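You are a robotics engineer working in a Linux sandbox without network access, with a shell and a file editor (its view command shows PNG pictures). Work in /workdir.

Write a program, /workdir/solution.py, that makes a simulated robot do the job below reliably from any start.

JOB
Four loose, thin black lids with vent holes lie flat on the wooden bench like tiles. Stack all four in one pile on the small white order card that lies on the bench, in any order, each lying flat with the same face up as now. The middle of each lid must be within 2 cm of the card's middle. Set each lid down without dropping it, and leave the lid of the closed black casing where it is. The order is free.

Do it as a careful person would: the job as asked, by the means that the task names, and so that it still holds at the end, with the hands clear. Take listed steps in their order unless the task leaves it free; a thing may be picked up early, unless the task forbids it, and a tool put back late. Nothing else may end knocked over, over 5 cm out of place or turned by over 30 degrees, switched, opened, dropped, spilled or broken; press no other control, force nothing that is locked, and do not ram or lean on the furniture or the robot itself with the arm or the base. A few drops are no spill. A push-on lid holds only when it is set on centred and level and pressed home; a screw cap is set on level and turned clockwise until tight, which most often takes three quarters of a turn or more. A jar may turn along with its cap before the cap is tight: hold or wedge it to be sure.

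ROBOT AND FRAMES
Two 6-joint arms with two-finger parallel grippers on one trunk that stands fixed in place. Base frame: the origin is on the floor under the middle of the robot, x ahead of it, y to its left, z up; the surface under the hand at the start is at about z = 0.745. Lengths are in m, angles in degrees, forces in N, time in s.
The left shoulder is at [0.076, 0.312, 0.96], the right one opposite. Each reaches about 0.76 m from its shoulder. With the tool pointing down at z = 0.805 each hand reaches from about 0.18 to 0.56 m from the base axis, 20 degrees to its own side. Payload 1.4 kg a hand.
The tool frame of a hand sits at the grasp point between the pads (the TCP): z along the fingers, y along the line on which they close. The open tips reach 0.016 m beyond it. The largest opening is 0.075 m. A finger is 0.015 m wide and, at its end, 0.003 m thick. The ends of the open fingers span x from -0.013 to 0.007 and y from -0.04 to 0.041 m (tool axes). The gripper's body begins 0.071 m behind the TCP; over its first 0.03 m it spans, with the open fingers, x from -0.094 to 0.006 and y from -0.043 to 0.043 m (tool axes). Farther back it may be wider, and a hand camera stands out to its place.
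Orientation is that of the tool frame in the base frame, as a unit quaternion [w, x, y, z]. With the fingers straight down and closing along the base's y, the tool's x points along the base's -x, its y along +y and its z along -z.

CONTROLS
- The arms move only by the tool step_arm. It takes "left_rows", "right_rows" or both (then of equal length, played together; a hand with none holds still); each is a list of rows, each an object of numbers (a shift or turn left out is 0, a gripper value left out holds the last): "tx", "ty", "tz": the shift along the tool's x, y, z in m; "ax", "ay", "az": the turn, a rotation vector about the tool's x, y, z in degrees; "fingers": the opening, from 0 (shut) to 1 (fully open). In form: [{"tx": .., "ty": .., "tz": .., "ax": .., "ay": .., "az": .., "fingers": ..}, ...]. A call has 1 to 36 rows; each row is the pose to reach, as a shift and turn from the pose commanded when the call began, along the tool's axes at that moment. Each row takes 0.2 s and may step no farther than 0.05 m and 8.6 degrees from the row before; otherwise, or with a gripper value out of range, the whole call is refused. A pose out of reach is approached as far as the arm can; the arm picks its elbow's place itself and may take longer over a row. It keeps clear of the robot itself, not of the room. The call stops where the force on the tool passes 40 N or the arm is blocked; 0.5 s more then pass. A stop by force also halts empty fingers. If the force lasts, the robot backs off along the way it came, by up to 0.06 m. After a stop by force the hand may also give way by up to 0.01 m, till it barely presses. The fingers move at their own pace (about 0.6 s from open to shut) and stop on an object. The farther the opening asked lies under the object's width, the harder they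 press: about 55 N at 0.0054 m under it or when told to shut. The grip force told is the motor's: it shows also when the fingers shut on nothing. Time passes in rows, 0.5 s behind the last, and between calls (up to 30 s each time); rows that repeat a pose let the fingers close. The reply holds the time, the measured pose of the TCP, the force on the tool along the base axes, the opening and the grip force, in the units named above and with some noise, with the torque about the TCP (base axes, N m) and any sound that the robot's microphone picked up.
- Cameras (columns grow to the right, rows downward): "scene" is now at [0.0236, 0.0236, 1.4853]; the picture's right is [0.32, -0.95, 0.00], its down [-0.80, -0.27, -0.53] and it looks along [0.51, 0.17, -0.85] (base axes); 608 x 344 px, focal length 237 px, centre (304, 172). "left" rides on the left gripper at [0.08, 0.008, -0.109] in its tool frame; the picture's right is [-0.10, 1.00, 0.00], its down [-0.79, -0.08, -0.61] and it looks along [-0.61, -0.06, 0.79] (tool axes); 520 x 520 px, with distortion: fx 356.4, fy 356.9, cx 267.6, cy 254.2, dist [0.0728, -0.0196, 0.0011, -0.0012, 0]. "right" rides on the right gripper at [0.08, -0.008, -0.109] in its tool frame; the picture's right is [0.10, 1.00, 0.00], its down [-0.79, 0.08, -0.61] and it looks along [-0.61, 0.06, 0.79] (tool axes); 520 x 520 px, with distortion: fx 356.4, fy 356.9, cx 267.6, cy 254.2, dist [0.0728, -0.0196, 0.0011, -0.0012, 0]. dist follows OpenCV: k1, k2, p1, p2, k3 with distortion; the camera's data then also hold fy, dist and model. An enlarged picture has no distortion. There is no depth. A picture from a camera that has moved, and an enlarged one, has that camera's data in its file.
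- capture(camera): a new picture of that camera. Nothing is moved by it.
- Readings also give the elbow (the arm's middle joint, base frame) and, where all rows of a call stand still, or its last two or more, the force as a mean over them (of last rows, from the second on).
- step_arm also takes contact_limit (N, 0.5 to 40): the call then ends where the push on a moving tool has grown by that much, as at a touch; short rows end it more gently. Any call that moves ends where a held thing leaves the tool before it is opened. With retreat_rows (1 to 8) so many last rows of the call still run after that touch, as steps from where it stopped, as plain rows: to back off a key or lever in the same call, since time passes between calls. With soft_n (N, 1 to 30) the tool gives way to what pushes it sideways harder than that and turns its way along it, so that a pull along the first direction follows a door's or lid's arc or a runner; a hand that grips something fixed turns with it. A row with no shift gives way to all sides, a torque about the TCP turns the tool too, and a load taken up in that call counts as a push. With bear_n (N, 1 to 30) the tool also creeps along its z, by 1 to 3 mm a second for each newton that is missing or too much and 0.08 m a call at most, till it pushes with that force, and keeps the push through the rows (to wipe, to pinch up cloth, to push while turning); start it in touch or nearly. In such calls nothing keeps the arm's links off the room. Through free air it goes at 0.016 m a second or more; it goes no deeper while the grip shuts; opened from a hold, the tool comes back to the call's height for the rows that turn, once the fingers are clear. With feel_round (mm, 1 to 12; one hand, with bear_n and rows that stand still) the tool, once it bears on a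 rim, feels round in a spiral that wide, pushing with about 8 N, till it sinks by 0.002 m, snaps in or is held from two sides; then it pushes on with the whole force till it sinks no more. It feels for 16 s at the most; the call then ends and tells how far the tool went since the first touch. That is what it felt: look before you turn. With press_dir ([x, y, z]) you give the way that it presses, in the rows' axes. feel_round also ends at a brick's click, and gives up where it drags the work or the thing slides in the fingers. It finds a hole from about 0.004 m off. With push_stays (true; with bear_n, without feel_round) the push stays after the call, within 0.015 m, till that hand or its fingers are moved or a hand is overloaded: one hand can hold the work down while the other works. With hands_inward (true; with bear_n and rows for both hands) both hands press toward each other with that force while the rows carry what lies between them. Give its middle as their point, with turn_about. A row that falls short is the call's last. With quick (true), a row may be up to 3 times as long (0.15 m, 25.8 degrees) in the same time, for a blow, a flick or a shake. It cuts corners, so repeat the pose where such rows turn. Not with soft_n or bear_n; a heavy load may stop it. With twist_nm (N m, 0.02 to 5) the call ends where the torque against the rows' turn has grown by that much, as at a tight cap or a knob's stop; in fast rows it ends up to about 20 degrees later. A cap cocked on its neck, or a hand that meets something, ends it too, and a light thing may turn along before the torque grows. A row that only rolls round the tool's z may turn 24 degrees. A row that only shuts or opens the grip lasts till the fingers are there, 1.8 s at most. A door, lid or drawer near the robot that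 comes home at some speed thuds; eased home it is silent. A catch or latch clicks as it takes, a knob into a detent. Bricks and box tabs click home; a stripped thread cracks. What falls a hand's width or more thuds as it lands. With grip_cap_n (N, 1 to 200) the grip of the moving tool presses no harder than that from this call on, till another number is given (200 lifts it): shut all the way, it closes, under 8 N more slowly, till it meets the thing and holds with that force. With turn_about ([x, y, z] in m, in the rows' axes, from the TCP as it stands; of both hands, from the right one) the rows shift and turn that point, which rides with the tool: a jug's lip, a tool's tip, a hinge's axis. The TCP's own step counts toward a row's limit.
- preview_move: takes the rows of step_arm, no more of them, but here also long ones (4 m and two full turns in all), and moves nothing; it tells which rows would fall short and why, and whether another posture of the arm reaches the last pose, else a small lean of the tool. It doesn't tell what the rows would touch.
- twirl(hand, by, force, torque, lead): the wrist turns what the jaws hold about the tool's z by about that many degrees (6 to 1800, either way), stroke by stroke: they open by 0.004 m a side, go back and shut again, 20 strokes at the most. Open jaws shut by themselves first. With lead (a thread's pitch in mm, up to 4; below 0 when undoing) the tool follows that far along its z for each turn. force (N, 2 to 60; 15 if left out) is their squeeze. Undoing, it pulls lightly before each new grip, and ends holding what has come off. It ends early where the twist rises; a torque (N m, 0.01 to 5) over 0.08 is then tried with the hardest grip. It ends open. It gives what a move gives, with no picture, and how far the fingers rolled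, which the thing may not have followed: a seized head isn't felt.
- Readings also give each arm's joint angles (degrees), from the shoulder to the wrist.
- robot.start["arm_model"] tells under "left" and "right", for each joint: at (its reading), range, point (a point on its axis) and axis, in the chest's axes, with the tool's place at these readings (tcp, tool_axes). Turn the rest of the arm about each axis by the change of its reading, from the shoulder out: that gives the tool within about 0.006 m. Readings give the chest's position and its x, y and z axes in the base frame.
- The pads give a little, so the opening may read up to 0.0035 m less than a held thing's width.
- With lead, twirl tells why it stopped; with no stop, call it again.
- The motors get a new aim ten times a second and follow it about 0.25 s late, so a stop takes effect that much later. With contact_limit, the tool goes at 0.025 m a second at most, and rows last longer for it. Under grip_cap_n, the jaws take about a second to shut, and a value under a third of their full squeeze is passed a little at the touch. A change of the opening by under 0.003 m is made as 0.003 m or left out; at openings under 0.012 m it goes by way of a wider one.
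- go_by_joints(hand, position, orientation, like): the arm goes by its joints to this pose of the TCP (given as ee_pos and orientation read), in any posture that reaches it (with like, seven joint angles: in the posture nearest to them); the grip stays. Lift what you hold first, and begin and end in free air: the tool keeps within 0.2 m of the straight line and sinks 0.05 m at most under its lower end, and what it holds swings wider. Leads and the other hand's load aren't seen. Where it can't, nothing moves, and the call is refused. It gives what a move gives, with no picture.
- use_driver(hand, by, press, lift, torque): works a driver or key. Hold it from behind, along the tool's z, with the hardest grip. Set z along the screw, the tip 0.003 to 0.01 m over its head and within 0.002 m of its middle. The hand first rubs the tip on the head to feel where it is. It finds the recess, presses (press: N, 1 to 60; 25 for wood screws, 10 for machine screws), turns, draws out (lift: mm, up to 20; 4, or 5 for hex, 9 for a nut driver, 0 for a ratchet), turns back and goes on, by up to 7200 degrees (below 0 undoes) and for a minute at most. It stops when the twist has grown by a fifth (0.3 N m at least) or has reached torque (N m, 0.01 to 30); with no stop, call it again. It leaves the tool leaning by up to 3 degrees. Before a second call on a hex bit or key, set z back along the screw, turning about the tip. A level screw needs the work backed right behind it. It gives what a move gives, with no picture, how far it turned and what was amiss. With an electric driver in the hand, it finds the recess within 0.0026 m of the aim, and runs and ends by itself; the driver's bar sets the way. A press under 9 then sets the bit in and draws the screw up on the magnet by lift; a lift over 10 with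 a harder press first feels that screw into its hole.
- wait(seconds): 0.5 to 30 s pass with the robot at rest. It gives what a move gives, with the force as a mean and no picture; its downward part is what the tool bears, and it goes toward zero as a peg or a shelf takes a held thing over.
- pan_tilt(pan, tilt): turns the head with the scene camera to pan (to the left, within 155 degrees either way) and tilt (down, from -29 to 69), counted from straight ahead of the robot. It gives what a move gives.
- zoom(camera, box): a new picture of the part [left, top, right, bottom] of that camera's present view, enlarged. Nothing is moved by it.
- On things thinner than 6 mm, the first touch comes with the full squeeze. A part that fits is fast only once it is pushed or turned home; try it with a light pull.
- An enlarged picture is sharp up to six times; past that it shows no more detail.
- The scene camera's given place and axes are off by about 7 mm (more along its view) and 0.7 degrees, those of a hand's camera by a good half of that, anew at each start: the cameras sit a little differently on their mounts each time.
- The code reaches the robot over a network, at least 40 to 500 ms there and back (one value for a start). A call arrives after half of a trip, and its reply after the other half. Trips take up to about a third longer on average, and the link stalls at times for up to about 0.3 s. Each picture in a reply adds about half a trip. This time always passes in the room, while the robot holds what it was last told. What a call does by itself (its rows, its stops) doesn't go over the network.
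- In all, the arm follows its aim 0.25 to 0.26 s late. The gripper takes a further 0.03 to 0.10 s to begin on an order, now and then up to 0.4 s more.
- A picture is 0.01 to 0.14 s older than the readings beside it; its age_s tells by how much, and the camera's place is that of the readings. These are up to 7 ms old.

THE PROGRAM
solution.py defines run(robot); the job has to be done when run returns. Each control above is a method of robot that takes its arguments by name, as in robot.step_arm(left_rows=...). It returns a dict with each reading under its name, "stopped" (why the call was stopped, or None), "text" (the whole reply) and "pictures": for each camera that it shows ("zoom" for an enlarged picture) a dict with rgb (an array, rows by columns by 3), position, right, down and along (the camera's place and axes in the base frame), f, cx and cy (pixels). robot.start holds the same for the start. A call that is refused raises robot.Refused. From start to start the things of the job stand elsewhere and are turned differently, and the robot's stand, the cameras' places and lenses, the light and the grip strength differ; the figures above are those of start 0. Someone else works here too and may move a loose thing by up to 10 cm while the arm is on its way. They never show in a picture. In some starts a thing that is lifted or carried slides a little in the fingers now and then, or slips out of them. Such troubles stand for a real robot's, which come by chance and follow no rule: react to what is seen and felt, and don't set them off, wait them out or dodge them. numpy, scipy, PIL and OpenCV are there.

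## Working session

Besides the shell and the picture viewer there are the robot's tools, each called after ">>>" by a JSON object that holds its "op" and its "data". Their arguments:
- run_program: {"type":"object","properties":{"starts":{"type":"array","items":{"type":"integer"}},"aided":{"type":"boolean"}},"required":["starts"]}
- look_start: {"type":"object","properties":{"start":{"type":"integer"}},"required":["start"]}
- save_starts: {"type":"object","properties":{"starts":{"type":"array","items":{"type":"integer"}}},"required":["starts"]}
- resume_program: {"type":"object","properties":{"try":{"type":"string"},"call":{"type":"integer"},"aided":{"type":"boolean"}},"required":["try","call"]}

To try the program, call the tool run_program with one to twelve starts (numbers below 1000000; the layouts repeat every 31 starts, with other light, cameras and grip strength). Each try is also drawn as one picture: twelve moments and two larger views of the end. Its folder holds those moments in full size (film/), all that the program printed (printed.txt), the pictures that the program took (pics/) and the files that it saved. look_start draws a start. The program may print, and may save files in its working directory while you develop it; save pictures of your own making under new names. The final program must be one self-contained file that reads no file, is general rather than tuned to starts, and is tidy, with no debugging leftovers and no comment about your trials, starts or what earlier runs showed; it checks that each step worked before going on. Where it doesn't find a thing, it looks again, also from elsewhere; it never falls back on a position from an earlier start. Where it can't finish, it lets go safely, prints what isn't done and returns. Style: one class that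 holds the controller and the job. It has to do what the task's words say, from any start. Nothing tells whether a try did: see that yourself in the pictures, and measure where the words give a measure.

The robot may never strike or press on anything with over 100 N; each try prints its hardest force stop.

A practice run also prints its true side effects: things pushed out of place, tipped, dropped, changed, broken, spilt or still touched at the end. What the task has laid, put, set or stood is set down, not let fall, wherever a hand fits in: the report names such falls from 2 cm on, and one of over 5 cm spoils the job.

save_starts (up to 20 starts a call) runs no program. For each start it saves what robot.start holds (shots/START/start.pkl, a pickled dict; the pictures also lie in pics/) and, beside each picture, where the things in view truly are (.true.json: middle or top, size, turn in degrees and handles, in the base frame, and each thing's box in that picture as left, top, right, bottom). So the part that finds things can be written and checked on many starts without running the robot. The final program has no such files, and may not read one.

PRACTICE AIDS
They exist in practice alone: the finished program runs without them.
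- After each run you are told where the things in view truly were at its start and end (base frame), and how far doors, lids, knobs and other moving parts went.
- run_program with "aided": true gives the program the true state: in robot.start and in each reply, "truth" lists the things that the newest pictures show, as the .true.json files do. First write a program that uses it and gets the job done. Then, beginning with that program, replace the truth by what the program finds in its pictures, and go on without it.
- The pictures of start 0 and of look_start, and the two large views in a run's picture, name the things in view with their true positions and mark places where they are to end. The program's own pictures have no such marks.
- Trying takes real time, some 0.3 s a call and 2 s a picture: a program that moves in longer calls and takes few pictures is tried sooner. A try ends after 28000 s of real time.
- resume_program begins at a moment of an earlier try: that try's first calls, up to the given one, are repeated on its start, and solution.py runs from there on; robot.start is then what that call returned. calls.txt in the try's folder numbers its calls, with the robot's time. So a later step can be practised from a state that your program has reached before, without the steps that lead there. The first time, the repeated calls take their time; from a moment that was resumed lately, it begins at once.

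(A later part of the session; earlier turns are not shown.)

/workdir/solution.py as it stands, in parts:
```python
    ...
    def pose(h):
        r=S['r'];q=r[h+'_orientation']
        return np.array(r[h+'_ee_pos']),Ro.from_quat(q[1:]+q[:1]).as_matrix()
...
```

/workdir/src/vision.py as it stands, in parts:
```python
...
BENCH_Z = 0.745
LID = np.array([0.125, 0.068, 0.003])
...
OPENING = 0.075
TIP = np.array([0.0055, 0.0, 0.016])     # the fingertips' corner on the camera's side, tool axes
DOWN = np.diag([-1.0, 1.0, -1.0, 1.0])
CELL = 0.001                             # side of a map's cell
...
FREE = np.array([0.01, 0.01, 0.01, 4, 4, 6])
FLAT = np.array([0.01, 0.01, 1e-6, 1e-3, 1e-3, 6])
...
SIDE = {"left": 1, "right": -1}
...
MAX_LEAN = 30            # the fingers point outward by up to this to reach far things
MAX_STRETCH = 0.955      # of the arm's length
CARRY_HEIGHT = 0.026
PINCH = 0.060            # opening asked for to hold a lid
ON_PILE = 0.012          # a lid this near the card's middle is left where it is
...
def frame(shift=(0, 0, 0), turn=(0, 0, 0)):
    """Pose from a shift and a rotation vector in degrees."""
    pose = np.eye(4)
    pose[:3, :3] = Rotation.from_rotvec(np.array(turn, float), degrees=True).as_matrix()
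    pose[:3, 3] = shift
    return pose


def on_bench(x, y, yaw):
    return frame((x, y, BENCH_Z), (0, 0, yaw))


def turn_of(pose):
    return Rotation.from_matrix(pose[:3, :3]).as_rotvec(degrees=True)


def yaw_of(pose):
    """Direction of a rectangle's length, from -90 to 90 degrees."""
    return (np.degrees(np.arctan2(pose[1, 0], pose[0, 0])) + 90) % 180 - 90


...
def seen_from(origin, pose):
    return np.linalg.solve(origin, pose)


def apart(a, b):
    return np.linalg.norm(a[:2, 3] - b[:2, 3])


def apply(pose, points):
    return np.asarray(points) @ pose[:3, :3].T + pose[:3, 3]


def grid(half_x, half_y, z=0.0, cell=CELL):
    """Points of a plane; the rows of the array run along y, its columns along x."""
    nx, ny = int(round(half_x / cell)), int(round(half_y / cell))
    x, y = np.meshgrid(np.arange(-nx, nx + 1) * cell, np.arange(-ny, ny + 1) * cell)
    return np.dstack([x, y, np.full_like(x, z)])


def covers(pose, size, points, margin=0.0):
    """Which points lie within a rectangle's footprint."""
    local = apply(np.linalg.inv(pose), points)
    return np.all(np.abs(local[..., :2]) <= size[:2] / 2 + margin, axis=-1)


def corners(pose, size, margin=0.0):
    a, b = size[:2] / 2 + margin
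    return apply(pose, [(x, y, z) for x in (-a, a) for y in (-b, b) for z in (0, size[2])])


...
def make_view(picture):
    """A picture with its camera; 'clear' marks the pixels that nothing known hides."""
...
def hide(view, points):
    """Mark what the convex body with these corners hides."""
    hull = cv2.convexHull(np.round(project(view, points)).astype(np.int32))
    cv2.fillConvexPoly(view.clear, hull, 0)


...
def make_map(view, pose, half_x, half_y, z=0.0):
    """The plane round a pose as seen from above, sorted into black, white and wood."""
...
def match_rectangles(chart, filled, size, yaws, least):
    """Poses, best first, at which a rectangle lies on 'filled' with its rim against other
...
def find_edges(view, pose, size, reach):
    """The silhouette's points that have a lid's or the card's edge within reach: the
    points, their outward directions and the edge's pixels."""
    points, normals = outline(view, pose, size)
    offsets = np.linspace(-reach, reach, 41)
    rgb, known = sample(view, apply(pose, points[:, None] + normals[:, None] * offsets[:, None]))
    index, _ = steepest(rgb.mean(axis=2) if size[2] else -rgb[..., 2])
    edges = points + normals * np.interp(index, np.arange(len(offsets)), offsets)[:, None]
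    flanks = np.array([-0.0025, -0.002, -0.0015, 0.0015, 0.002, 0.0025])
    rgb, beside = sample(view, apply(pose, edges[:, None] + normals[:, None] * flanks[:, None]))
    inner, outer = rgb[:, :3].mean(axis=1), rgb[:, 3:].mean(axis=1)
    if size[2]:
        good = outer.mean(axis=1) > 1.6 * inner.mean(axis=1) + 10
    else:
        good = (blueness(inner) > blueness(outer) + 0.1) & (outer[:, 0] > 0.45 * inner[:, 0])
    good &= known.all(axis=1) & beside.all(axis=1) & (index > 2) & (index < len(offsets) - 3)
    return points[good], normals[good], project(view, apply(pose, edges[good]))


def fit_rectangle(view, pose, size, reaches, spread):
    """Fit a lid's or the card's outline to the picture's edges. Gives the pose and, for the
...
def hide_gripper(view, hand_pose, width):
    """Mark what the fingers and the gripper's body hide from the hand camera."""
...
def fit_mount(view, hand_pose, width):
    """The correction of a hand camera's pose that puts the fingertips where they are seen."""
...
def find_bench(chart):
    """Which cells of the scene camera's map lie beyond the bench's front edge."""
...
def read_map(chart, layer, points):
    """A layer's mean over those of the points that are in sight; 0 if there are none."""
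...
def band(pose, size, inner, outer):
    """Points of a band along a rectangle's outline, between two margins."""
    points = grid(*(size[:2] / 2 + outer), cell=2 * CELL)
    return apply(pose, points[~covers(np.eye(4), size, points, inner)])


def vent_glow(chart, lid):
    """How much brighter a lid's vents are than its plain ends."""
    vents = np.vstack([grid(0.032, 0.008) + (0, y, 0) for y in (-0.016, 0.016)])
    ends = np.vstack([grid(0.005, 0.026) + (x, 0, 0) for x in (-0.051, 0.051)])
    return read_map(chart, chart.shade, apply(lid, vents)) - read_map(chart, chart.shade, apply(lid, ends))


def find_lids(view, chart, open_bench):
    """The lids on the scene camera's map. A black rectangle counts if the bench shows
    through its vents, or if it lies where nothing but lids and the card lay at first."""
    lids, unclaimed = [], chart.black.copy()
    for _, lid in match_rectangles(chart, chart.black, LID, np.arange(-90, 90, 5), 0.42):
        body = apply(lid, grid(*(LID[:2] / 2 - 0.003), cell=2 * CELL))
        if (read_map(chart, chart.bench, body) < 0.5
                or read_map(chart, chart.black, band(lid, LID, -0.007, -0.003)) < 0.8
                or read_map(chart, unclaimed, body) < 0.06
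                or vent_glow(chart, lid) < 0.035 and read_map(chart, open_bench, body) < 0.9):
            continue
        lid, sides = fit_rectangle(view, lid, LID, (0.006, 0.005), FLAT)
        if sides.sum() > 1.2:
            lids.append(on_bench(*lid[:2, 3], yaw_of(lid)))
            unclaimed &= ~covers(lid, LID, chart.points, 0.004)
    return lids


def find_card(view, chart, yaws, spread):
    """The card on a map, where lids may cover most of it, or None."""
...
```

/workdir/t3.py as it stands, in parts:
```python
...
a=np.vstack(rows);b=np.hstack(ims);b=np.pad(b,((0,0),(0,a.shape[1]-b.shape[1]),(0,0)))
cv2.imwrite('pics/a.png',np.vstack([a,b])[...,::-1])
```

```bash
cd /workdir; python3 - <<'E'
s=open('src/vision.py').read()
a=s.index("def vent_glow(");b=s.index("def find_lids(")
s=s[:a]+'''def vent_glow(chart, lid):
    """How much brighter all four fields of vents are than a lid's plain ends."""
    vents = [grid(0.016, 0.008) + (x, y, 0) for x in (-0.018, 0.018) for y in (-0.016, 0.016)]
    ends = [grid(0.005, 0.026) + (x, 0, 0) for x in (-0.051, 0.051)]
    return (min(read_map(chart, chart.shade, apply(lid, field)) for field in vents)
            - max(read_map(chart, chart.shade, apply(lid, end)) for end in ends))


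'''+s[b:]
s=s.replace("""    flanks = np.array([-0.0025, -0.002, -0.0015, 0.0015, 0.002, 0.0025])
""","""    pixel = np.linalg.norm(view.pose[:3, 3] - pose[:3, 3]) / view.focal[0]
    flanks = np.array([-1.25, -1, -0.75, 0.75, 1, 1.25]) * max(0.002, 1.3 * pixel)
""")
s=s.replace("vent_glow(chart, lid) < 0.035","vent_glow(chart, lid) < 0.025")
open('src/vision.py','w').write(s)
E
python3 t4.py | cut -c1-150
cat > src/control.py <<'E'


# ---------------------------------------------------------------- reach and room

def grasp_pose(lid, lean):
    """The hand across a lid's middle, its tips level with the lid's underside."""
    return lid @ frame((-0.003, 0, 0), (0, -lean, 0)) @ DOWN


def raised(pose, height):
    return frame((0, 0, height)) @ pose


def stretch(hand, pose):
    """The share of its length that the arm needs for a hand's pose."""
    wrist = apply(pose, (-0.0495, 0, -0.183)) - (0.06, 0.3 * SIDE[hand], 0.96)
    radius = np.linalg.norm(wrist[:2])
    link = np.array([pose[:2, 2] @ wrist[:2] / radius, pose[2, 2]])
    return np.linalg.norm((radius - 0.02, wrist[2]) - 0.0735 * link / np.linalg.norm(link)) / 0.516


def facing(hand, pose):
    """A rectangle's pose with its x pointing away from that hand's shoulder."""
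    outward = pose[:2, 3] - (0.06, 0.3 * SIDE[hand])
    return pose if pose[:2, 0] @ outward >= 0 else pose @ frame(turn=(0, 0, 180))


def least_lean(hand, *places):
    """The least lean with which the hand reaches lids at all these places; inf if none does."""
    for lean in range(2, MAX_LEAN + 9, 2):
        if all(stretch(hand, grasp_pose(facing(hand, place), lean)) < MAX_STRETCH for place in places):
            return lean
    return np.inf


def finger_room(lid):
    """The patches beside a lid on which the open fingertips come down."""
    return apply(lid, np.vstack([grid(0.014, 0.004) + (0.003, y, 0) for y in (-0.04, 0.04)]))


def in_the_way(lid, points):
    return covers(lid, LID, points).any()


def footprint(place):
    """What a lid and the fingers that hold it need at a place."""
    return np.vstack([band(place, LID, -1, 0.005), finger_room(place).reshape(-1, 3)])


def plan_pile(card, lids):
    """The pile's place: on the card's middle, turned so that the card's corners stay in sight,
    that the loose lids are not in the way and that both hands reach it upright."""
    def cost(place):
        blocking = sum(in_the_way(lid, footprint(place)) for lid in lids)
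        leans = [min(least_lean(hand, place), 60) for hand in SIDE]
        return 100 * max(blocking - 1, 0) + max(leans) + 0.3 * min(leans) + 0.1 * abs(yaw_of(place))

    places = [on_bench(*card[:2, 3], yaw) for yaw in range(-45, 46, 3)]
    return min((place for place in places if abs(yaw_of(seen_from(card, place))) >= 20), key=cost)


# ---------------------------------------------------------------- the robot and the job

class LidStacker:
    def __init__(self, robot):
        self.robot = robot
        self.reply = None
        self.at = {}                    # each hand's pose as read
        self.take_readings(robot.start)
        self.aim = dict(self.at)        # and as commanded
        self.camera = {hand: seen_from(self.at[hand], make_view(robot.start["pictures"][hand]).pose)
                       for hand in SIDE}
        self.mount = {}                 # correction of each hand camera's pose
        self.bias = {hand: np.eye(4) for hand in SIDE}   # a hand's view of the map: shift and turn
        self.parked = set()
        self.chart = self.open_bench = self.card = self.pile_turn = None
        self.loose, self.stacked = [], 0

    # ---- moving

    def take_readings(self, reply):
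        self.reply = reply
        for hand in SIDE:
            w, *xyz = reply[hand + "_orientation"]
            turn = Rotation.from_quat([*xyz, w]).as_rotvec(degrees=True)
            self.at[hand] = frame(reply[hand + "_ee_pos"], turn) @ frame(TIP)

    def play(self, hand, rows, **options):
        self.take_readings(self.robot.step_arm(**{hand + "_rows": rows}, **options))
        dbg(self, hand)  #D
        if self.reply["stopped"]:
            self.aim[hand] = self.at[hand]
            raise RuntimeError(f"the {hand} hand stopped: {self.reply['stopped']}")

    def move(self, hand, goal, stride=0.03):
        """Command a straight move that starts and ends gently."""
        self.parked.discard(hand)
        start = self.aim[hand]
        way = seen_from(start, goal)
        shift, turn = way[:3, 3], turn_of(way)
        count = int(np.ceil(1.5 * max(np.linalg.norm(shift) / stride, np.linalg.norm(turn) / 7, 0.1)))
        parts = [t * t * (3 - 2 * t) for t in np.arange(1, count + 1) / count] + [1]
        for first in range(0, len(parts), 36):
            poses = [start @ frame(shift * part, turn * part) for part in parts[first:first + 36]]
            steps = [frame(TIP) @ seen_from(self.aim[hand], pose) @ frame(-TIP) for pose in poses]
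            self.aim[hand] = poses[-1]
            self.play(hand, [dict(zip(("tx", "ty", "tz", "ax", "ay", "az"),
                                      map(float, (*step[:3, 3], *turn_of(step))))) for step in steps])

    def nudge(self, hand, goal):
        """Move the command by what the reading lacks: the soft joints lag behind it."""
        aim = goal @ seen_from(self.at[hand], self.aim[hand])
        self.move(hand, aim, 0.012)

    def set_fingers(self, hand, opening, **options):
        self.play(hand, [{"fingers": opening / OPENING}] * 3, **options)

    def rise(self, hand, height):
        """Straight up until the fingertips are this high over the bench."""
        lack = BENCH_Z + height + self.bias[hand][2, 3] - self.aim[hand][2, 3]
        if lack > 0.001:
            self.move(hand, raised(self.aim[hand], lack), 0.02)

    def park(self, hand):
        """Out of the scene camera's view and the other arm's way."""
        if hand not in self.parked:
            self.rise(hand, 0.12)
            self.move(hand, frame((0.2, 0.55 * SIDE[hand], 0.98)) @ DOWN, 0.045)
            self.parked.add(hand)

    def as_read(self, hand, pose):
        """Where a pose on the scene camera's map is by that hand's readings."""
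        read = frame(turn=turn_of(self.bias[hand])) @ pose
        read[:3, 3] = pose[:3, 3] + self.bias[hand][:3, 3]
        return read

    def learn_bias(self, hand, mapped, seen):
        self.bias[hand] = frame(seen[:3, 3] - mapped[:3, 3], turn_of(seen @ np.linalg.inv(mapped)))

    # ---- looking

    def survey(self, pan=0):
        """Find the card and the loose lids with the scene camera."""
        for hand in SIDE:
            self.park(hand)
        if not np.allclose(self.reply["head pan, tilt"], (pan, 58), atol=0.5):
            self.take_readings(self.robot.pan_tilt(pan=pan, tilt=58))
        scene = self.robot.start["pictures"]["scene"]
        half = np.array([0.78, 0.44]) * scene["f"]
        box = np.concatenate([(scene["cx"], scene["cy"]) + sign * half for sign in (-1, 1)])
        view = make_view(self.robot.zoom(camera="scene", box=[int(v) for v in box])["pictures"]["zoom"])
        chart = self.chart = make_map(view, on_bench(0.52, 0, 0), 0.32, 0.7, LID[2] / 2)
        chart.bench = find_bench(chart)
        chart.white &= chart.bench
        if self.open_bench is None:
            self.open_bench = ~chart.black
        lids = find_lids(view, chart, self.open_bench)
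        for lid in lids:
            self.open_bench |= covers(lid, LID, chart.points, 0.005)
        self.card = find_card(view, chart, np.arange(-90, 90, 5), FLAT)
        self.loose = [lid for lid in lids if self.card is None or apart(lid, self.card) > ON_PILE]
        log('survey', fmt(self.card), [fmt(l) for l in lids], len(self.loose))  #D

    def look(self, hand):
        """A picture of the hand's camera, with the gripper marked as hiding."""
        view = make_view(self.robot.capture(camera=hand)["pictures"][hand])
        self.at[hand] = view.pose @ np.linalg.inv(self.camera[hand])
        if hand in self.mount:
            view.pose = view.pose @ self.mount[hand]
            hide_gripper(view, self.at[hand], self.reply[hand + "_width"])
        return view

    def calibrate(self, hand):
        """Find how the camera sits on the hand, from the fingertips against bare wood."""
        bare = cv2.erode((self.chart.wood & self.chart.bench).astype(np.uint8), np.ones((1, 1)))
        room = cv2.distanceTransform(cv2.erode(bare, np.ones((111, 1))), cv2.DIST_C, 3) * CELL
        distance = np.linalg.norm(self.chart.points[..., :2] - (0.45, 0.35 * SIDE[hand]), axis=2)
        merit = np.where(distance < 0.3, np.minimum(room, 0.07) - 0.1 * distance, -1)
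        if self.reply[hand + "_width"] < OPENING - 0.001:
            self.set_fingers(hand, OPENING)
        for _ in range(6):
            spot = self.chart.points[np.unravel_index(np.argmax(merit), merit.shape)]
            merit[np.linalg.norm(self.chart.points - spot, axis=2) < 0.03] = -1
            self.move(hand, frame(spot + (-0.045, 0, 0.075)) @ DOWN, 0.045)
            mount = fit_mount(self.look(hand), self.at[hand], self.reply[hand + "_width"])
            log('mount', hand, spot, fmt6(mount))  #D
            if mount is not None:
                self.mount[hand] = mount
                return
        raise RuntimeError(f"the {hand} camera does not show the fingertips clearly")

    def spot_lid(self, hand, lid, lean):
        """Go to see a lid of the map with the hand camera; gives its pose by the readings."""
        expected = self.as_read(hand, lid)
        back = 0.035 + 0.06 * np.tan(np.radians(lean))
        self.move(hand, grasp_pose(expected @ frame((-back, 0, 0.06)), lean), 0.04)
        view = self.look(hand)
        chart = make_map(view, expected, 0.18, 0.18, LID[2] / 2)
        others = [other for other in self.loose if 0 < apart(other, lid) < 0.16]
        ranked = []
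        for score, seen in match_rectangles(chart, chart.black, LID, np.arange(-12, 13, 3), 0.4):
            if apart(seen, expected) < 0.045:
                missing = sum(read_map(chart, ~chart.black, band(seen @ seen_from(lid, other), LID, -0.02, -0.005))
                              for other in others)
                ranked.append((score - 0.3 * missing, seen))
        for _, seen in sorted(ranked, key=lambda entry: -entry[0])[:3]:
            seen, sides = fit_rectangle(view, seen, LID, (0.008, 0.004, 0.002), FREE)
            log('spot', fmt6(seen_from(lid, seen)), sides)  #D
            if np.sort(sides)[1] > 0.25 and sides.sum() > 1.8:
                return seen
        raise RuntimeError("a lid is no longer where it was")

    def refit_lid(self, hand, lid):
        seen, sides = fit_rectangle(self.look(hand), lid, LID, (0.005, 0.002), FREE * 0.3)
        log('refit', fmt6(seen_from(lid, seen)), sides, 'hand', fmt6(seen_from(seen, self.at[hand] @ DOWN)))  #D
        if np.sort(sides)[1] < 0.2 or sides.sum() < 1.4:
            raise RuntimeError("a lid has moved under the hand")
        return seen

    # ---- handling a lid

    def centre(self, hand, lid, grasp, height):
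        """Bring the hand over its grasp on the lid, centred and level."""
        goal = lid @ frame((0, 0, height)) @ grasp
        for _ in range(8):
            self.nudge(hand, goal)
            error = seen_from(goal, self.at[hand])
            if abs(error[1, 3]) < 0.0007 and np.linalg.norm(error[:3, 3]) < 0.003 and abs(turn_of(error)[0]) < 0.3:
                return

    def touch_down(self, hand, goal, press):
        """Sink to the goal and on till the hand lags this much more behind its command."""
        lag = self.at[hand][2, 3] - self.aim[hand][2, 3]
        for _ in range(14):
            height = self.at[hand][2, 3] - goal[2, 3]
            if self.at[hand][2, 3] - self.aim[hand][2, 3] - lag > press and height < 0.004:
                return
            self.nudge(hand, raised(goal, height - np.clip(height - 0.002, 0.0025, 0.008)))
        raise RuntimeError("the hand does not come to rest where it should")

    def holds(self, hand):
        return self.reply[hand + "_width"] > PINCH + 0.003

    def pick(self, hand, lid, lean):
        grasp = grasp_pose(np.eye(4), lean)
        self.nudge(hand, lid @ frame((-0.004, 0, 0.022)) @ grasp)
        lid = self.refit_lid(hand, lid)
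        self.nudge(hand, lid @ frame((0, 0, 0.014)) @ grasp)
        self.centre(hand, lid, grasp, 0.007)
        lid = self.refit_lid(hand, lid)
        self.touch_down(hand, lid @ grasp, 0.003)
        lid = self.refit_lid(hand, lid)
        self.set_fingers(hand, PINCH)
        self.refit_lid(hand, lid)  #D
        if not self.holds(hand):
            raise RuntimeError("the fingers missed a lid")
        held = seen_from(self.at[hand], lid)
        held[1, 3] = 0
        return held

    def check_held(self, hand, view, held):
        seen, sides = fit_rectangle(view, self.at[hand] @ held, LID, (0.008, 0.003, 0.002), FREE)
        log('held', fmt6(seen_from(self.at[hand] @ held, seen)), sides)  #D
        return seen_from(self.at[hand], seen)

    def stack(self, hand, lid, pile):
        lid, pile = facing(hand, lid), facing(hand, pile)
        if hand not in self.mount:
            self.calibrate(hand)
        seen = self.spot_lid(hand, lid, least_lean(hand, lid, pile))
        self.learn_bias(hand, lid, seen)
        lean = min(least_lean(hand, seen, self.as_read(hand, pile)), MAX_LEAN + 8)
        log('lean', lean)  #D
        held = self.pick(hand, seen, lean)
        self.rise(hand, CARRY_HEIGHT)
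        held = self.check_held(hand, self.look(hand), held)
        top = self.stacked * LID[2]
        place = self.as_read(hand, pile)
        self.move(hand, raised(place, CARRY_HEIGHT + top) @ np.linalg.inv(held), 0.02)
        view = self.look(hand)
        self.check_held(hand, view, held)
        hide(view, corners(self.at[hand] @ held, LID, 0.002))
        card = find_card(view, make_map(view, self.as_read(hand, self.card), 0.12, 0.12), np.arange(-9, 10, 3), FREE * 0.5)
        log('card', None if card is None else fmt6(seen_from(self.as_read(hand, self.card), card)))  #D
        if card is not None:
            place = card @ seen_from(self.card, pile)
        self.centre(hand, place, np.linalg.inv(held), top + 0.012)
        self.touch_down(hand, place @ frame((0, 0, top)) @ np.linalg.inv(held), 0.002)
        log('down', fmt6(seen_from(place, self.at[hand] @ held)))  #D
        self.look(hand)  #D
        self.set_fingers(hand, OPENING)
        self.rise(hand, 0.04)
        self.look(hand)  #D
        self.stacked += 1

    def run(self):
        for _ in range(6):
            self.survey()
            if not self.loose:
                return
            if self.pile_turn is None:
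                self.pile_turn = yaw_of(plan_pile(self.card, self.loose))
            pile = on_bench(*self.card[:2, 3], self.pile_turn)
            lid = min(self.loose, key=lambda lid: apart(lid, pile))
            hand = min(SIDE, key=lambda hand: least_lean(hand, lid, pile) - 20 * SIDE[hand] * lid[1, 3])
            try:
                self.stack(hand, lid, pile)
            except RuntimeError as trouble:
                print(trouble)
                self.set_fingers(hand, OPENING)


def run(robot):
    LidStacker(robot).run()
E
cat > src/debug.py <<'E'


import pickle as _pk, traceback as _tb
np.set_printoptions(precision=2, suppress=True, linewidth=200)
_LINES, _CALLS = [], []
def log(*a): _LINES.append(f'[{len(_CALLS)}] ' + ' '.join(str(x) for x in a))
def fmt(p): return None if p is None else '(%.0f %.0f %.0f)' % (p[0, 3] * 1e3, p[1, 3] * 1e3, yaw_of(p))
def fmt6(p): return None if p is None else '(%.1f %.1f %.1f | %.1f %.1f %.1f)' % (*(p[:3, 3] * 1e3), *turn_of(p))
def dbg(s, h):
    log('   .', h[0], s.reply['time'], 'at', fmt6(s.at[h] @ DOWN), 'lag', ((s.at[h] - s.aim[h])[:3, 3] * 1e3).round(1), 'F', s.reply[h + '_force'], 'w', s.reply[h + '_width'], s.reply[h + '_finger_force'], s.reply['stopped'] or '', s.reply.get('sound', ''))
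_print = print
def print(*a):
    log('PRINT', *a); _print(*a)
class _Spy:
    def __init__(s, r): s.r = r; s.start = r.start; s.Refused = r.Refused
    def __getattr__(s, n):
        def f(**k):
            out = getattr(s.r, n)(**k)
            _CALLS.append((n, k, out))
            return out
        return f
_run = run
def run(robot):
    try:
        _run(_Spy(robot))
    finally:
        open('log.txt', 'w').write('\n'.join(_LINES) + '\n')
        def small(r):
            r = dict(r); r['pictures'] = {c: {**p, 'rgb': cv2.imencode('.png', p['rgb'])[1]} for c, p in r.get('pictures', {}).items()}
            return r
        _pk.dump([('start', {}, small(robot.start))] + [(n, k, small(r)) for n, k, r in _CALLS], open('calls.pkl', 'wb'))
E
cat > build.sh <<'E'
#!/bin/bash
cd /workdir
if [ "$1" = final ]; then cat src/vision.py src/control.py | grep -v '#D$' > solution.py; else cat src/vision.py src/control.py src/debug.py $@ > solution.py; fi
python3 -c "import solution"
E
chmod +x build.sh; bash build.sh
```

```text
004_start0/ edge 0.319 card [ 2. -7.] 4 [  5. -15.] 0.26 [ 4. -4.] 0.23 [ 3. -9.] 0.31 [ 4. -5.] 0.29 1.0 other glow 0.000
005_start15 edge 0.316 card [ 7. -5.] 4 [ 8. -5.] 0.22 [ 8. -5.] 0.28 [ 8. -5.] 0.30 [ 8. -5.] 0.35 1.0 other glow 0.003
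005_start16 edge 0.393 card [24. -2.] 4 [26.  4.] 0.19 [ 26. -11.] 0.26 [25. -7.] 0.26 [24.  1.] 0.31 0.9 other glow 0.047
005_start17 edge 0.298 card [-2. 11.] 4 [ 1. 12.] 0.18 [-2. 11.] 0.25 [-3. 14.] 0.22 [ 0. 11.] 0.29 0.9 other glow 0.008
005_start8/ edge 0.328 card [ -6. -14.] 4 [ -8. -11.] 0.19 [-13.  -9.] 0.14 [ -1. -16.] 0.19 [ -3. -14.] 0.23 0.9 other glow 0.000
0 edge 0.322 card [ 6. -8.] 1 [  7. -11.] 0.25 0.8 other glow 0.000
1 edge 0.307 card [12. -3.] 4 [11. -3.] 0.22 [11. -2.] 0.21 [11. -5.] 0.21 [11. -4.] 0.16 0.9 other glow 0.002
2 edge 0.307 card [10.  7.] 2 [13.  2.] 0.23 [13.  4.] 0.28 0.8 other glow 0.000
3 edge 0.387 card [10.  4.] 3 [10. -5.] 0.09 [15.  9.] 0.21 [12.  7.] 0.27 0.9 other glow 0.019
4 edge 0.332 card [-8.  3.] 4 [-9.  2.] 0.17 [-8.  3.] 0.23 [-6.  3.] 0.21 [-9.  2.] 0.13 1.0 other glow 0.002
5 edge 0.371 card [-4.  2.] 3 [-3.  4.] 0.12 [-6.  0.] 0.22 [-5.  1.] 0.29 0.9 other glow 0.002
6 edge 0.307 card [-4. -9.] 0 0.8 other glow 0.037
7 edge 0.354 card [10.  3.] 2 [12.  6.] 0.18 [12.  5.] 0.27 0.9 other glow 0.010
8 edge 0.326 card [ -8. -16.] 3 [-10. -13.] 0.19 [-13. -11.] 0.14 [ -4. -19.] 0.24 0.8 other glow 0.000
9 edge 0.388 card [12.  5.] 4 [15.  7.] 0.09 [12.  4.] 0.10 [12.  4.] 0.11 [11.  6.] 0.28 0.9 other glow 0.000
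10 edge 0.36 card [-2. 11.] 1 [-1. 10.] 0.14 0.8 other glow 0.007
11 edge 0.321 card [ 9. -4.] 4 [ 4. -1.] 0.23 [13. -7.] 0.22 [ 5. -3.] 0.24 [10. -6.] 0.35 0.9 other glow 0.000
12 edge 0.339 card [-6.  7.] 0 0.7 other glow 0.001
13 edge 0.333 card [-7. -2.] 2 [-9. -5.] 0.06 [-11.  -6.] 0.14 0.8 other glow 0.000
14 edge 0.327 card [-15.   6.] 0 0.7 other glow 0.009
15 edge 0.311 card [ 3. -7.] 1 [ 5. -7.] 0.11 0.8 other glow 0.022
16 edge 0.394 card [27.  2.] 4 [29.  8.] 0.20 [26. -5.] 0.22 [27.  5.] 0.32 [27. -7.] 0.15 0.9 other glow 0.006
17 edge 0.3 card [ 1. 11.] 3 [ 4. 12.] 0.17 [-1. 13.] 0.23 [ 3. 12.] 0.29 0.9 other glow 0.039
18 edge 0.354 card [ 4. -1.] 1 [ 2. -4.] 0.20 0.8 other glow 0.006
19 edge 0.321 card [-4. -5.] 2 [-4. -3.] 0.30 [-1. -8.] 0.03 0.8 other glow 0.000
```

>>> {"op": "run_program", "data": {"starts": [0], "aided": true}}

```text
start 0: the program crashed; ended at 145 s after 101 calls; force stops 0; side effects: none; picture: runs/006_start0/film.png
truly, at the start (base frame, m): vented lid middle [0.53, 0.279, 0.747], turned -89.0 degrees; job card middle [0.442, 0.065, 0.745], turned -19.0 degrees; vented lid middle [0.497, 0.189, 0.747], turned -89.0 degrees; vented lid middle [0.369, -0.07, 0.747], turned -89.0 degrees; vented lid middle [0.389, -0.243, 0.747], turned -89.0 degrees
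truly, at the end (base frame, m): vented lid middle [0.451, 0.066, 0.754], turned -78.0 degrees; job card middle [0.442, 0.064, 0.745], turned -19.0 degrees; vented lid middle [0.446, 0.066, 0.747], turned -79.0 degrees; vented lid middle [0.436, 0.058, 0.75], turned -78.0 degrees; vented lid middle [0.389, -0.243, 0.747], turned -89.0 degrees; parts scale tare button middle [0.566, 0.654, 0.764], slid to -0.0 (shut 0.0, open 0.002)
truly, parts that move: parts scale tare button slides from 0 (shut) to 2 (open) mm: -0 at the start, -0 to -0 on the way, -0 at the end; top tool cabinet drawer slides from 0 (shut) to 335 (open) mm: 0 at the start, 0 to 0 on the way, 0 at the end; press power switch turns from -12 (shut) to 12 (open) degrees: -12 at the start, -12 to -12 on the way, -12 at the end
Traceback (most recent call last):
  File "solution.py", line 705, in run
    _run(_Spy(robot))
    ~~~~^^^^^^^^^^^^^
  File "solution.py", line 680, in run
    LidStacker(robot).run()
    ~~~~~~~~~~~~~~~~~~~~~^^
  File "solution.py", line 669, in run
    pile = on_bench(*self.card[:2, 3], self.pile_turn)
                     ~~~~~~~~~^^^^^^^
TypeError: 'NoneType' object is not subscriptable
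```

```bash
cd /workdir; head -48 runs/006_start0/log.txt | tail -44; tail -n +49 runs/006_start0/log.txt | grep -v '    \.'
```

```text
[6] mount left [0.4  0.35 0.75] (-0.5 -0.8 8.6 | 0.0 -0.0 0.3)
[7]    . l 14.6 at (460.3 183.9 808.7 | -0.5 -2.4 1.0) lag [-0.   1.   3.7] F [-6.0, 2.3, 0.0] w 0.0751 0.1  
[8] spot (1.0 -1.2 -0.1 | -0.5 -2.9 -2.0) [1. 1. 1. 1.]
[8] lean 2
[9]    . l 17.6 at (492.1 181.3 767.1 | -0.3 -4.7 -0.3) lag [-1.2 -0.9  4.1] F [-6.3, 0.9, -0.1] w 0.0751 0.0  
[10] refit (-0.7 3.0 -0.6 | 0.4 -0.1 0.2) [1. 1. 1. 1.] hand (-7.1 -4.6 22.9 | -0.3 -1.6 0.1)
[11]    . l 19.3 at (495.6 184.8 758.5 | -0.1 -4.6 -0.3) lag [-2.3 -2.   4.2] F [-6.4, 0.7, 1.0] w 0.0751 0.0  
[12]    . l 20.5 at (502.4 185.0 751.3 | 0.0 -6.0 -0.7) lag [ 2.6 -2.6  4.3] F [3.3, -1.0, 0.5] w 0.0751 0.1  
[13]    . l 21.6 at (497.8 185.9 750.2 | 0.1 -5.0 -0.7) lag [ 3.1 -2.2  3.4] F [2.0, -1.1, 0.7] w 0.0751 0.0  
[14] refit (-0.9 0.6 0.3 | -0.1 0.1 0.0) [0.55 1.   1.   0.92] hand (-1.7 -0.5 5.4 | 0.3 -2.0 -0.3)
[15]    . l 23.2 at (494.8 187.2 745.4 | 0.1 -4.6 -0.5) lag [ 1.1 -1.4  2. ] F [-0.6, -0.4, 1.0] w 0.0751 0.1  
[16]    . l 24.3 at (496.0 187.1 745.4 | -0.1 -4.8 -0.5) lag [ 0.2 -0.5  4.5] F [-2.2, -0.3, 1.2] w 0.0751 0.1  
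[17]    . l 25.5 at (496.0 186.9 745.1 | -0.1 -4.8 -0.5) lag [-0.7  0.2  6.7] F [-5.3, 1.4, 1.1] w 0.0751 0.0  
[18] refit (-0.5 -0.3 -0.3 | 0.0 0.1 0.0) [0.87 1.   0.8  0.98] hand (-3.4 0.9 0.9 | -0.0 -1.9 -0.0)
[19]    . l 27.4 at (496.5 186.7 745.1 | -0.1 -4.9 -0.3) lag [-0.2  0.   6.7] F [0.7, -0.6, 2.0] w 0.0664 54.0  
[20] refit (0.3 0.4 0.1 | 0.0 -0.1 0.1) [0.84 1.   0.64 0.58] hand (-3.2 0.1 0.7 | -0.0 -1.9 -0.1)
[21]    . l 29.4 at (491.6 187.9 761.2 | 0.1 -3.7 -0.5) lag [-5.   1.2 -9.7] F [-0.5, -0.1, -1.4] w 0.0664 54.2  
[22] held (0.3 -0.1 0.1 | -0.1 -0.1 0.0) [0.84 1.   0.49 0.58]
[23]    . l 32.9 at (440.6 58.9 768.9 | -0.2 -4.0 9.8) lag [-1.4  2.5 -2.7] F [-1.5, 1.7, -1.1] w 0.0664 54.4  
[24] held (-0.0 0.0 -0.0 | 0.1 -0.0 0.1) [0.81 1.   0.64 0.58]
[24] card None
[25]    . l 34.8 at (443.7 55.8 761.6 | -0.8 -5.4 10.1) lag [1.3 1.5 1.3] F [2.2, -0.8, 0.0] w 0.0664 54.5  
[26]    . l 35.9 at (443.0 55.8 760.4 | -0.8 -5.3 10.1) lag [2.9 0.9 4.1] F [-2.3, 1.4, 1.2] w 0.0664 53.9  
[27]    . l 37.0 at (441.3 56.6 758.3 | -0.6 -4.9 10.1) lag [2.8 1.  4.9] F [-1.9, 1.6, 1.5] w 0.0664 54.9  
[28]    . l 38.5 at (439.1 57.9 749.3 | -0.1 -4.2 10.1) lag [-0.1  2.5  3.9] F [-5.0, 3.4, 1.5] w 0.0664 54.9  
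[29]    . l 39.7 at (442.7 55.6 747.7 | -0.5 -4.8 10.0) lag [0.5 1.8 4.8] F [-5.0, 3.6, 1.4] w 0.0664 54.2  
[30]    . l 40.8 at (443.2 55.3 747.2 | -0.6 -4.8 9.9) lag [1.7 0.7 6.8] F [1.7, 0.1, 1.8] w 0.0664 54.2  
[31]    . l 42.0 at (443.1 55.5 747.0 | -0.6 -4.9 9.9) lag [ 2.7 -0.2  9.1] F [3.7, -2.0, 2.2] w 0.0664 55.0  
[31] down (1.0 -1.1 1.4 | -0.1 -0.1 -0.1)
[33]    . l 43.9 at (442.9 55.9 746.7 | -0.8 -4.9 10.0) lag [2.5 0.3 8.8] F [4.2, -2.0, 3.8] w 0.0748 0.1  
[34]    . l 45.6 at (438.0 59.2 777.0 | -0.1 -3.9 9.9) lag [-2.4  3.5 -7.9] F [0.6, 0.0, -1.9] w 0.0751 0.1  
[36]    . l 48.1 at (439.4 58.5 856.1 | -0.1 -3.8 9.9) lag [-0.9  2.8 -8.8] F [0.7, -0.3, -1.9] w 0.0751 0.1  
[37]    . l 52.9 at (199.7 548.8 980.7 | 0.3 -0.1 0.1) lag [-0.3 -1.2  0.7] F [-2.2, -3.1, -2.8] w 0.0751 0.1  
[38] survey (444 57 -19) ['(533 274 2)', '(393 -258 1)', '(372 -79 1)', '(450 59 11)'] 3
[39]    . l 60.4 at (330.8 -79.9 807.2 | -1.1 -7.2 -0.9) lag [ 2.6 -0.5  4.6] F [2.8, -2.1, 1.1] w 0.0751 0.1  
[40] spot (-6.6 -7.5 4.2 | -2.5 -1.8 -1.7) [0.71 1.   1.   0.98]
[40] lean 2
[41]    . l 63.0 at (355.9 -86.2 771.3 | -1.9 -4.4 -0.3) lag [ 0.5 -1.1  4.4] F [-4.8, 5.4, 0.4] w 0.0751 0.1  
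[42] refit (0.5 4.0 -1.0 | -0.1 -0.1 0.1) [0.84 1.   1.   0.95] hand (-9.9 -4.5 23.7 | 0.7 -2.5 0.0)
[43]    . l 64.8 at (362.3 -81.0 762.5 | -2.3 -3.4 -0.7) lag [-0.4  0.2  5.2] F [-5.5, 4.5, 0.3] w 0.0751 0.1  
[44]    . l 65.9 at (366.6 -85.7 758.1 | -3.3 -4.4 -0.6) lag [ 2.9 -2.8  8.4] F [-0.3, -0.6, 2.0] w 0.0751 0.1  
[45]    . l 67.1 at (362.2 -81.3 751.7 | -2.5 -3.7 -0.3) lag [ 1.9 -1.6  5.2] F [-0.5, 0.0, 1.6] w 0.0751 0.0  
[46]    . l 68.2 at (361.9 -81.2 753.7 | -2.4 -3.6 -0.3) lag [ 0.5 -0.2  4.1] F [-5.3, 5.0, 0.3] w 0.0751 0.0  
[47]    . l 69.4 at (363.1 -82.6 754.7 | -2.6 -3.8 -0.3) lag [ 0.2 -0.1  4. ] F [-6.6, 5.0, 0.6] w 0.0751 0.1  
[48] refit (-0.5 0.2 -0.2 | 0.3 -0.2 -0.0) [0.61 1.   1.   0.83] hand (-2.3 -0.9 6.7 | -0.3 -1.7 0.0)
[52] refit (-0.6 0.3 -0.3 | 0.0 0.0 0.0) [0.58 1.   0.92 0.73] hand (-1.7 -0.8 0.8 | -0.3 -2.1 0.1)
[54] refit (-0.1 -0.6 0.1 | 0.2 0.0 -0.0) [0.65 1.   0.64 0.51] hand (-1.8 0.1 0.6 | -0.3 -2.1 0.0)
[56] held (-0.1 -0.1 0.1 | 0.1 0.0 -0.0) [0.65 1.   0.64 0.54]
[58] held (-0.0 0.1 0.2 | -0.1 0.1 -0.0) [0.65 1.   0.64 0.53]
[58] card None
[62] down (-1.3 1.0 4.0 | 0.2 0.5 0.0)
[69] survey (446 56 -19) ['(533 274 2)', '(450 59 12)', '(393 -258 1)'] 2
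[71] spot (3.6 1.4 1.1 | 0.6 -3.0 -2.2) [1. 1. 1. 1.]
[71] lean 2
[73] refit (-2.6 0.9 -1.6 | -0.3 -0.0 0.0) [0.42 1.   1.   1.  ] hand (-3.1 -2.5 25.5 | -0.3 -2.5 0.4)
[79] refit (-0.3 1.5 0.8 | 0.1 -0.1 0.2) [0.65 1.   1.   0.76] hand (-2.4 -2.0 4.7 | -0.3 -2.0 -0.3)
[83] refit (-0.3 0.8 -0.2 | 0.2 0.1 0.1) [0.52 1.   1.   0.78] hand (-1.4 -1.3 2.6 | -0.1 -2.4 -0.2)
[85] refit (-0.2 -1.4 0.0 | 0.0 0.0 0.0) [0.55 1.   0.68 0.61] hand (-1.4 0.1 2.5 | -0.2 -2.3 -0.2)
[87] held (-0.2 -0.1 0.0 | 0.0 -0.0 0.0) [0.55 1.   0.66 0.61]
[89] held (0.9 -0.2 0.6 | 0.1 1.2 0.2) [0.   1.   0.66 0.61]
[89] card None
[94] down (0.7 -0.6 7.2 | -0.0 -0.2 0.1)
[101] survey None ['(460 61 11)', '(393 -258 1)', '(441 52 12)'] 3
```

```bash
cd /workdir; cat > show.py <<'E'
import sys,pickle,cv2,numpy as np,glob
# show.py run cols scale call...
d=glob.glob('runs/'+sys.argv[1])[0]
C=pickle.load(open(d+'/calls.pkl','rb'))
n=int(sys.argv[2]);sc=float(sys.argv[3]);ids=[]
for a in sys.argv[4:]:
    if '-' in a: lo,hi=map(int,a.split('-'));ids+=[i for i in range(lo,min(hi+1,len(C))) if C[i][2]['pictures']]
    else: ids.append(int(a))
ims=[]
for i in ids:
    p=list(C[i][2]['pictures'].values())[0];im=cv2.imdecode(p['rgb'],1)[...,::-1].copy()
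    im=cv2.resize(im,None,fx=sc,fy=sc,interpolation=cv2.INTER_AREA if sc<1 else cv2.INTER_CUBIC);cv2.putText(im,str(i),(4,16),0,.55,(0,0,255),2);ims.append(im)
w=max(i.shape[1] for i in ims);h=max(i.shape[0] for i in ims)
W=np.zeros((h*((len(ims)+n-1)//n),w*n,3),np.uint8)
for k,i in enumerate(ims): W[h*(k//n):h*(k//n)+i.shape[0],w*(k%n):w*(k%n)+i.shape[1]]=i
cv2.imwrite('pics/a.png',W)
E
python3 show.py '006*' 5 0.55 20-35 55-66 88-101
```

```text
(no output)
```

View /workdir/pics/a.png

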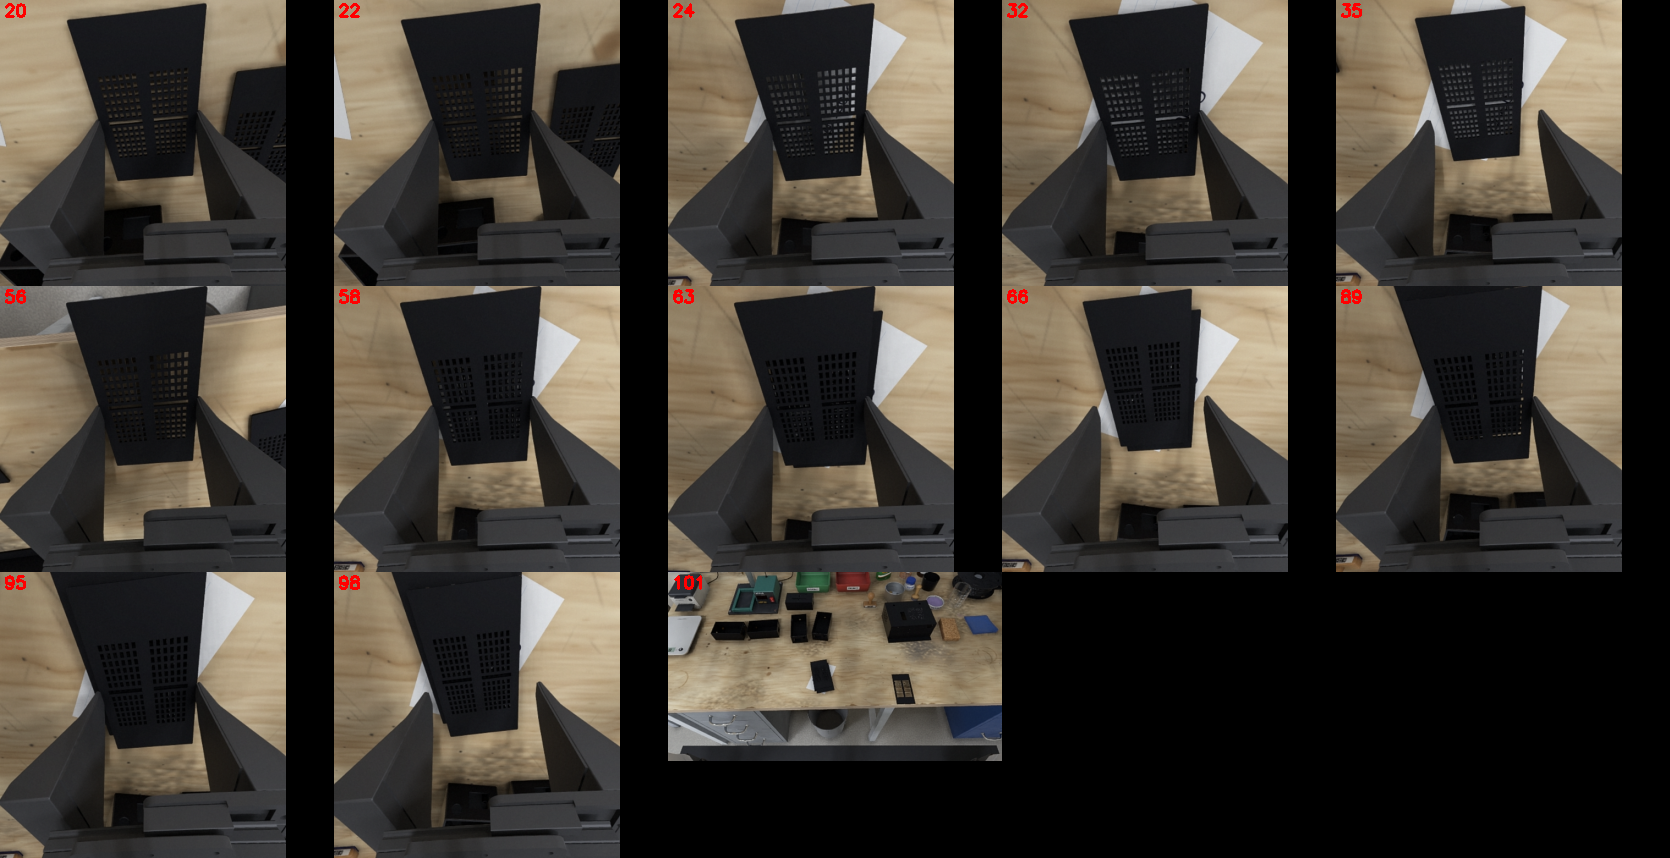

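```bash
cd /workdir; cat > src/exp1.py <<'E'

def _exp(self):
    self.survey()
    for hand,lid,lean in (('right',sorted(self.loose,key=lambda l:l[1,3])[1],4),('left',sorted(self.loose,key=lambda l:l[1,3])[2],26)):
        self.calibrate(hand)
        seen=self.spot_lid(hand,lid,lean);self.learn_bias(hand,lid,seen);lid=seen
        grasp=grasp_pose(np.eye(4),lean)
        self.nudge(hand, lid @ frame((-0.004, 0, 0.022)) @ grasp)
        lid=self.refit_lid(hand,lid)
        self.nudge(hand, lid @ frame((-0.004, 0, 0.014)) @ grasp)
        L0=lid=self.refit_lid(hand,lid)
        def step(d,tag):
            nonlocal lid
            self.move(hand,frame(L0[:3,:3]@np.array(d)*1e-3)@self.aim[hand])
            lid,s=fit_rectangle(self.look(hand),lid,LID,(0.006,0.003,0.002),FREE*.3)
            log('S',tag,'aim',(seen_from(L0,self.aim[hand])[:3,3]*1e3).round(1),'read',fmt6(seen_from(L0,self.at[hand]@DOWN@frame(turn=(0,lean,0)))),'true',fmt6(seen_from(lid,self.at[hand]@DOWN@frame(turn=(0,lean,0)))),self.reply[hand+'_force'])
        for d in [1]*5+[-1]*9: step((0,d,0),'y')
        for _ in range(8):
            e=seen_from(lid,self.at[hand])[1,3]*1e3
            if abs(e)<.8: break
            step((0,-e*.7,0),'c')
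        for d in [-4,-4,-3,-2,-2,-2,-2,-3,-3,-3]: step((0,0,d),'z')
        self.set_fingers(hand,PINCH);step((0,0,0),'grip %s'%self.reply[hand+'_width'])
        step((0,0,40),'up %s'%self.reply[hand+'_width'])
        step((0,0,-36),'dn')
        self.set_fingers(hand,OPENING)
        self.park(hand)
LidStacker.run=_exp
E
bash build.sh src/exp1.py
```

```text
(no output)
```

>>> {"op": "run_program", "data": {"starts": [4]}}

```text
start 4: the program ran to its end; ended at 158 s after 148 calls; force stops 0; side effects: none; picture: runs/007_start4/film.png
truly, at the start (base frame, m): vented lid middle [0.528, 0.18, 0.747], turned -96.0 degrees; job card middle [0.497, -0.063, 0.745], turned 147.0 degrees; vented lid middle [0.557, 0.039, 0.747], turned -96.0 degrees; vented lid middle [0.392, -0.229, 0.747], turned -96.0 degrees; vented lid middle [0.385, -0.328, 0.747], turned -96.0 degrees; parts scale tare button middle [0.661, 0.555, 0.764], slid to -0.0 (shut 0.0, open 0.002); prepared casing middle [0.733, 0.361, 0.768], turned -8.0 degrees; rough large casing middle [0.671, -0.412, 0.785], turned 87.0 degrees; small casing middle [0.707, -0.043, 0.768], turned -105.0 degrees
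truly, at the end (base frame, m): vented lid middle [0.528, 0.18, 0.747], turned -96.0 degrees; job card middle [0.497, -0.063, 0.745], turned 147.0 degrees; vented lid middle [0.559, 0.036, 0.747], turned -96.0 degrees; vented lid middle [0.394, -0.228, 0.747], turned -95.0 degrees; vented lid middle [0.385, -0.328, 0.747], turned -96.0 degrees
truly, parts that move: parts scale tare button slides from 0 (shut) to 2 (open) mm: -0 at the start, -0 to -0 on the way, -0 at the end; top tool cabinet drawer slides from 0 (shut) to 335 (open) mm: 0 at the start, 0 to 0 on the way, 0 at the end; press power switch turns from -12 (shut) to 12 (open) degrees: -12 at the start, -12 to -12 on the way, -12 at the end
```

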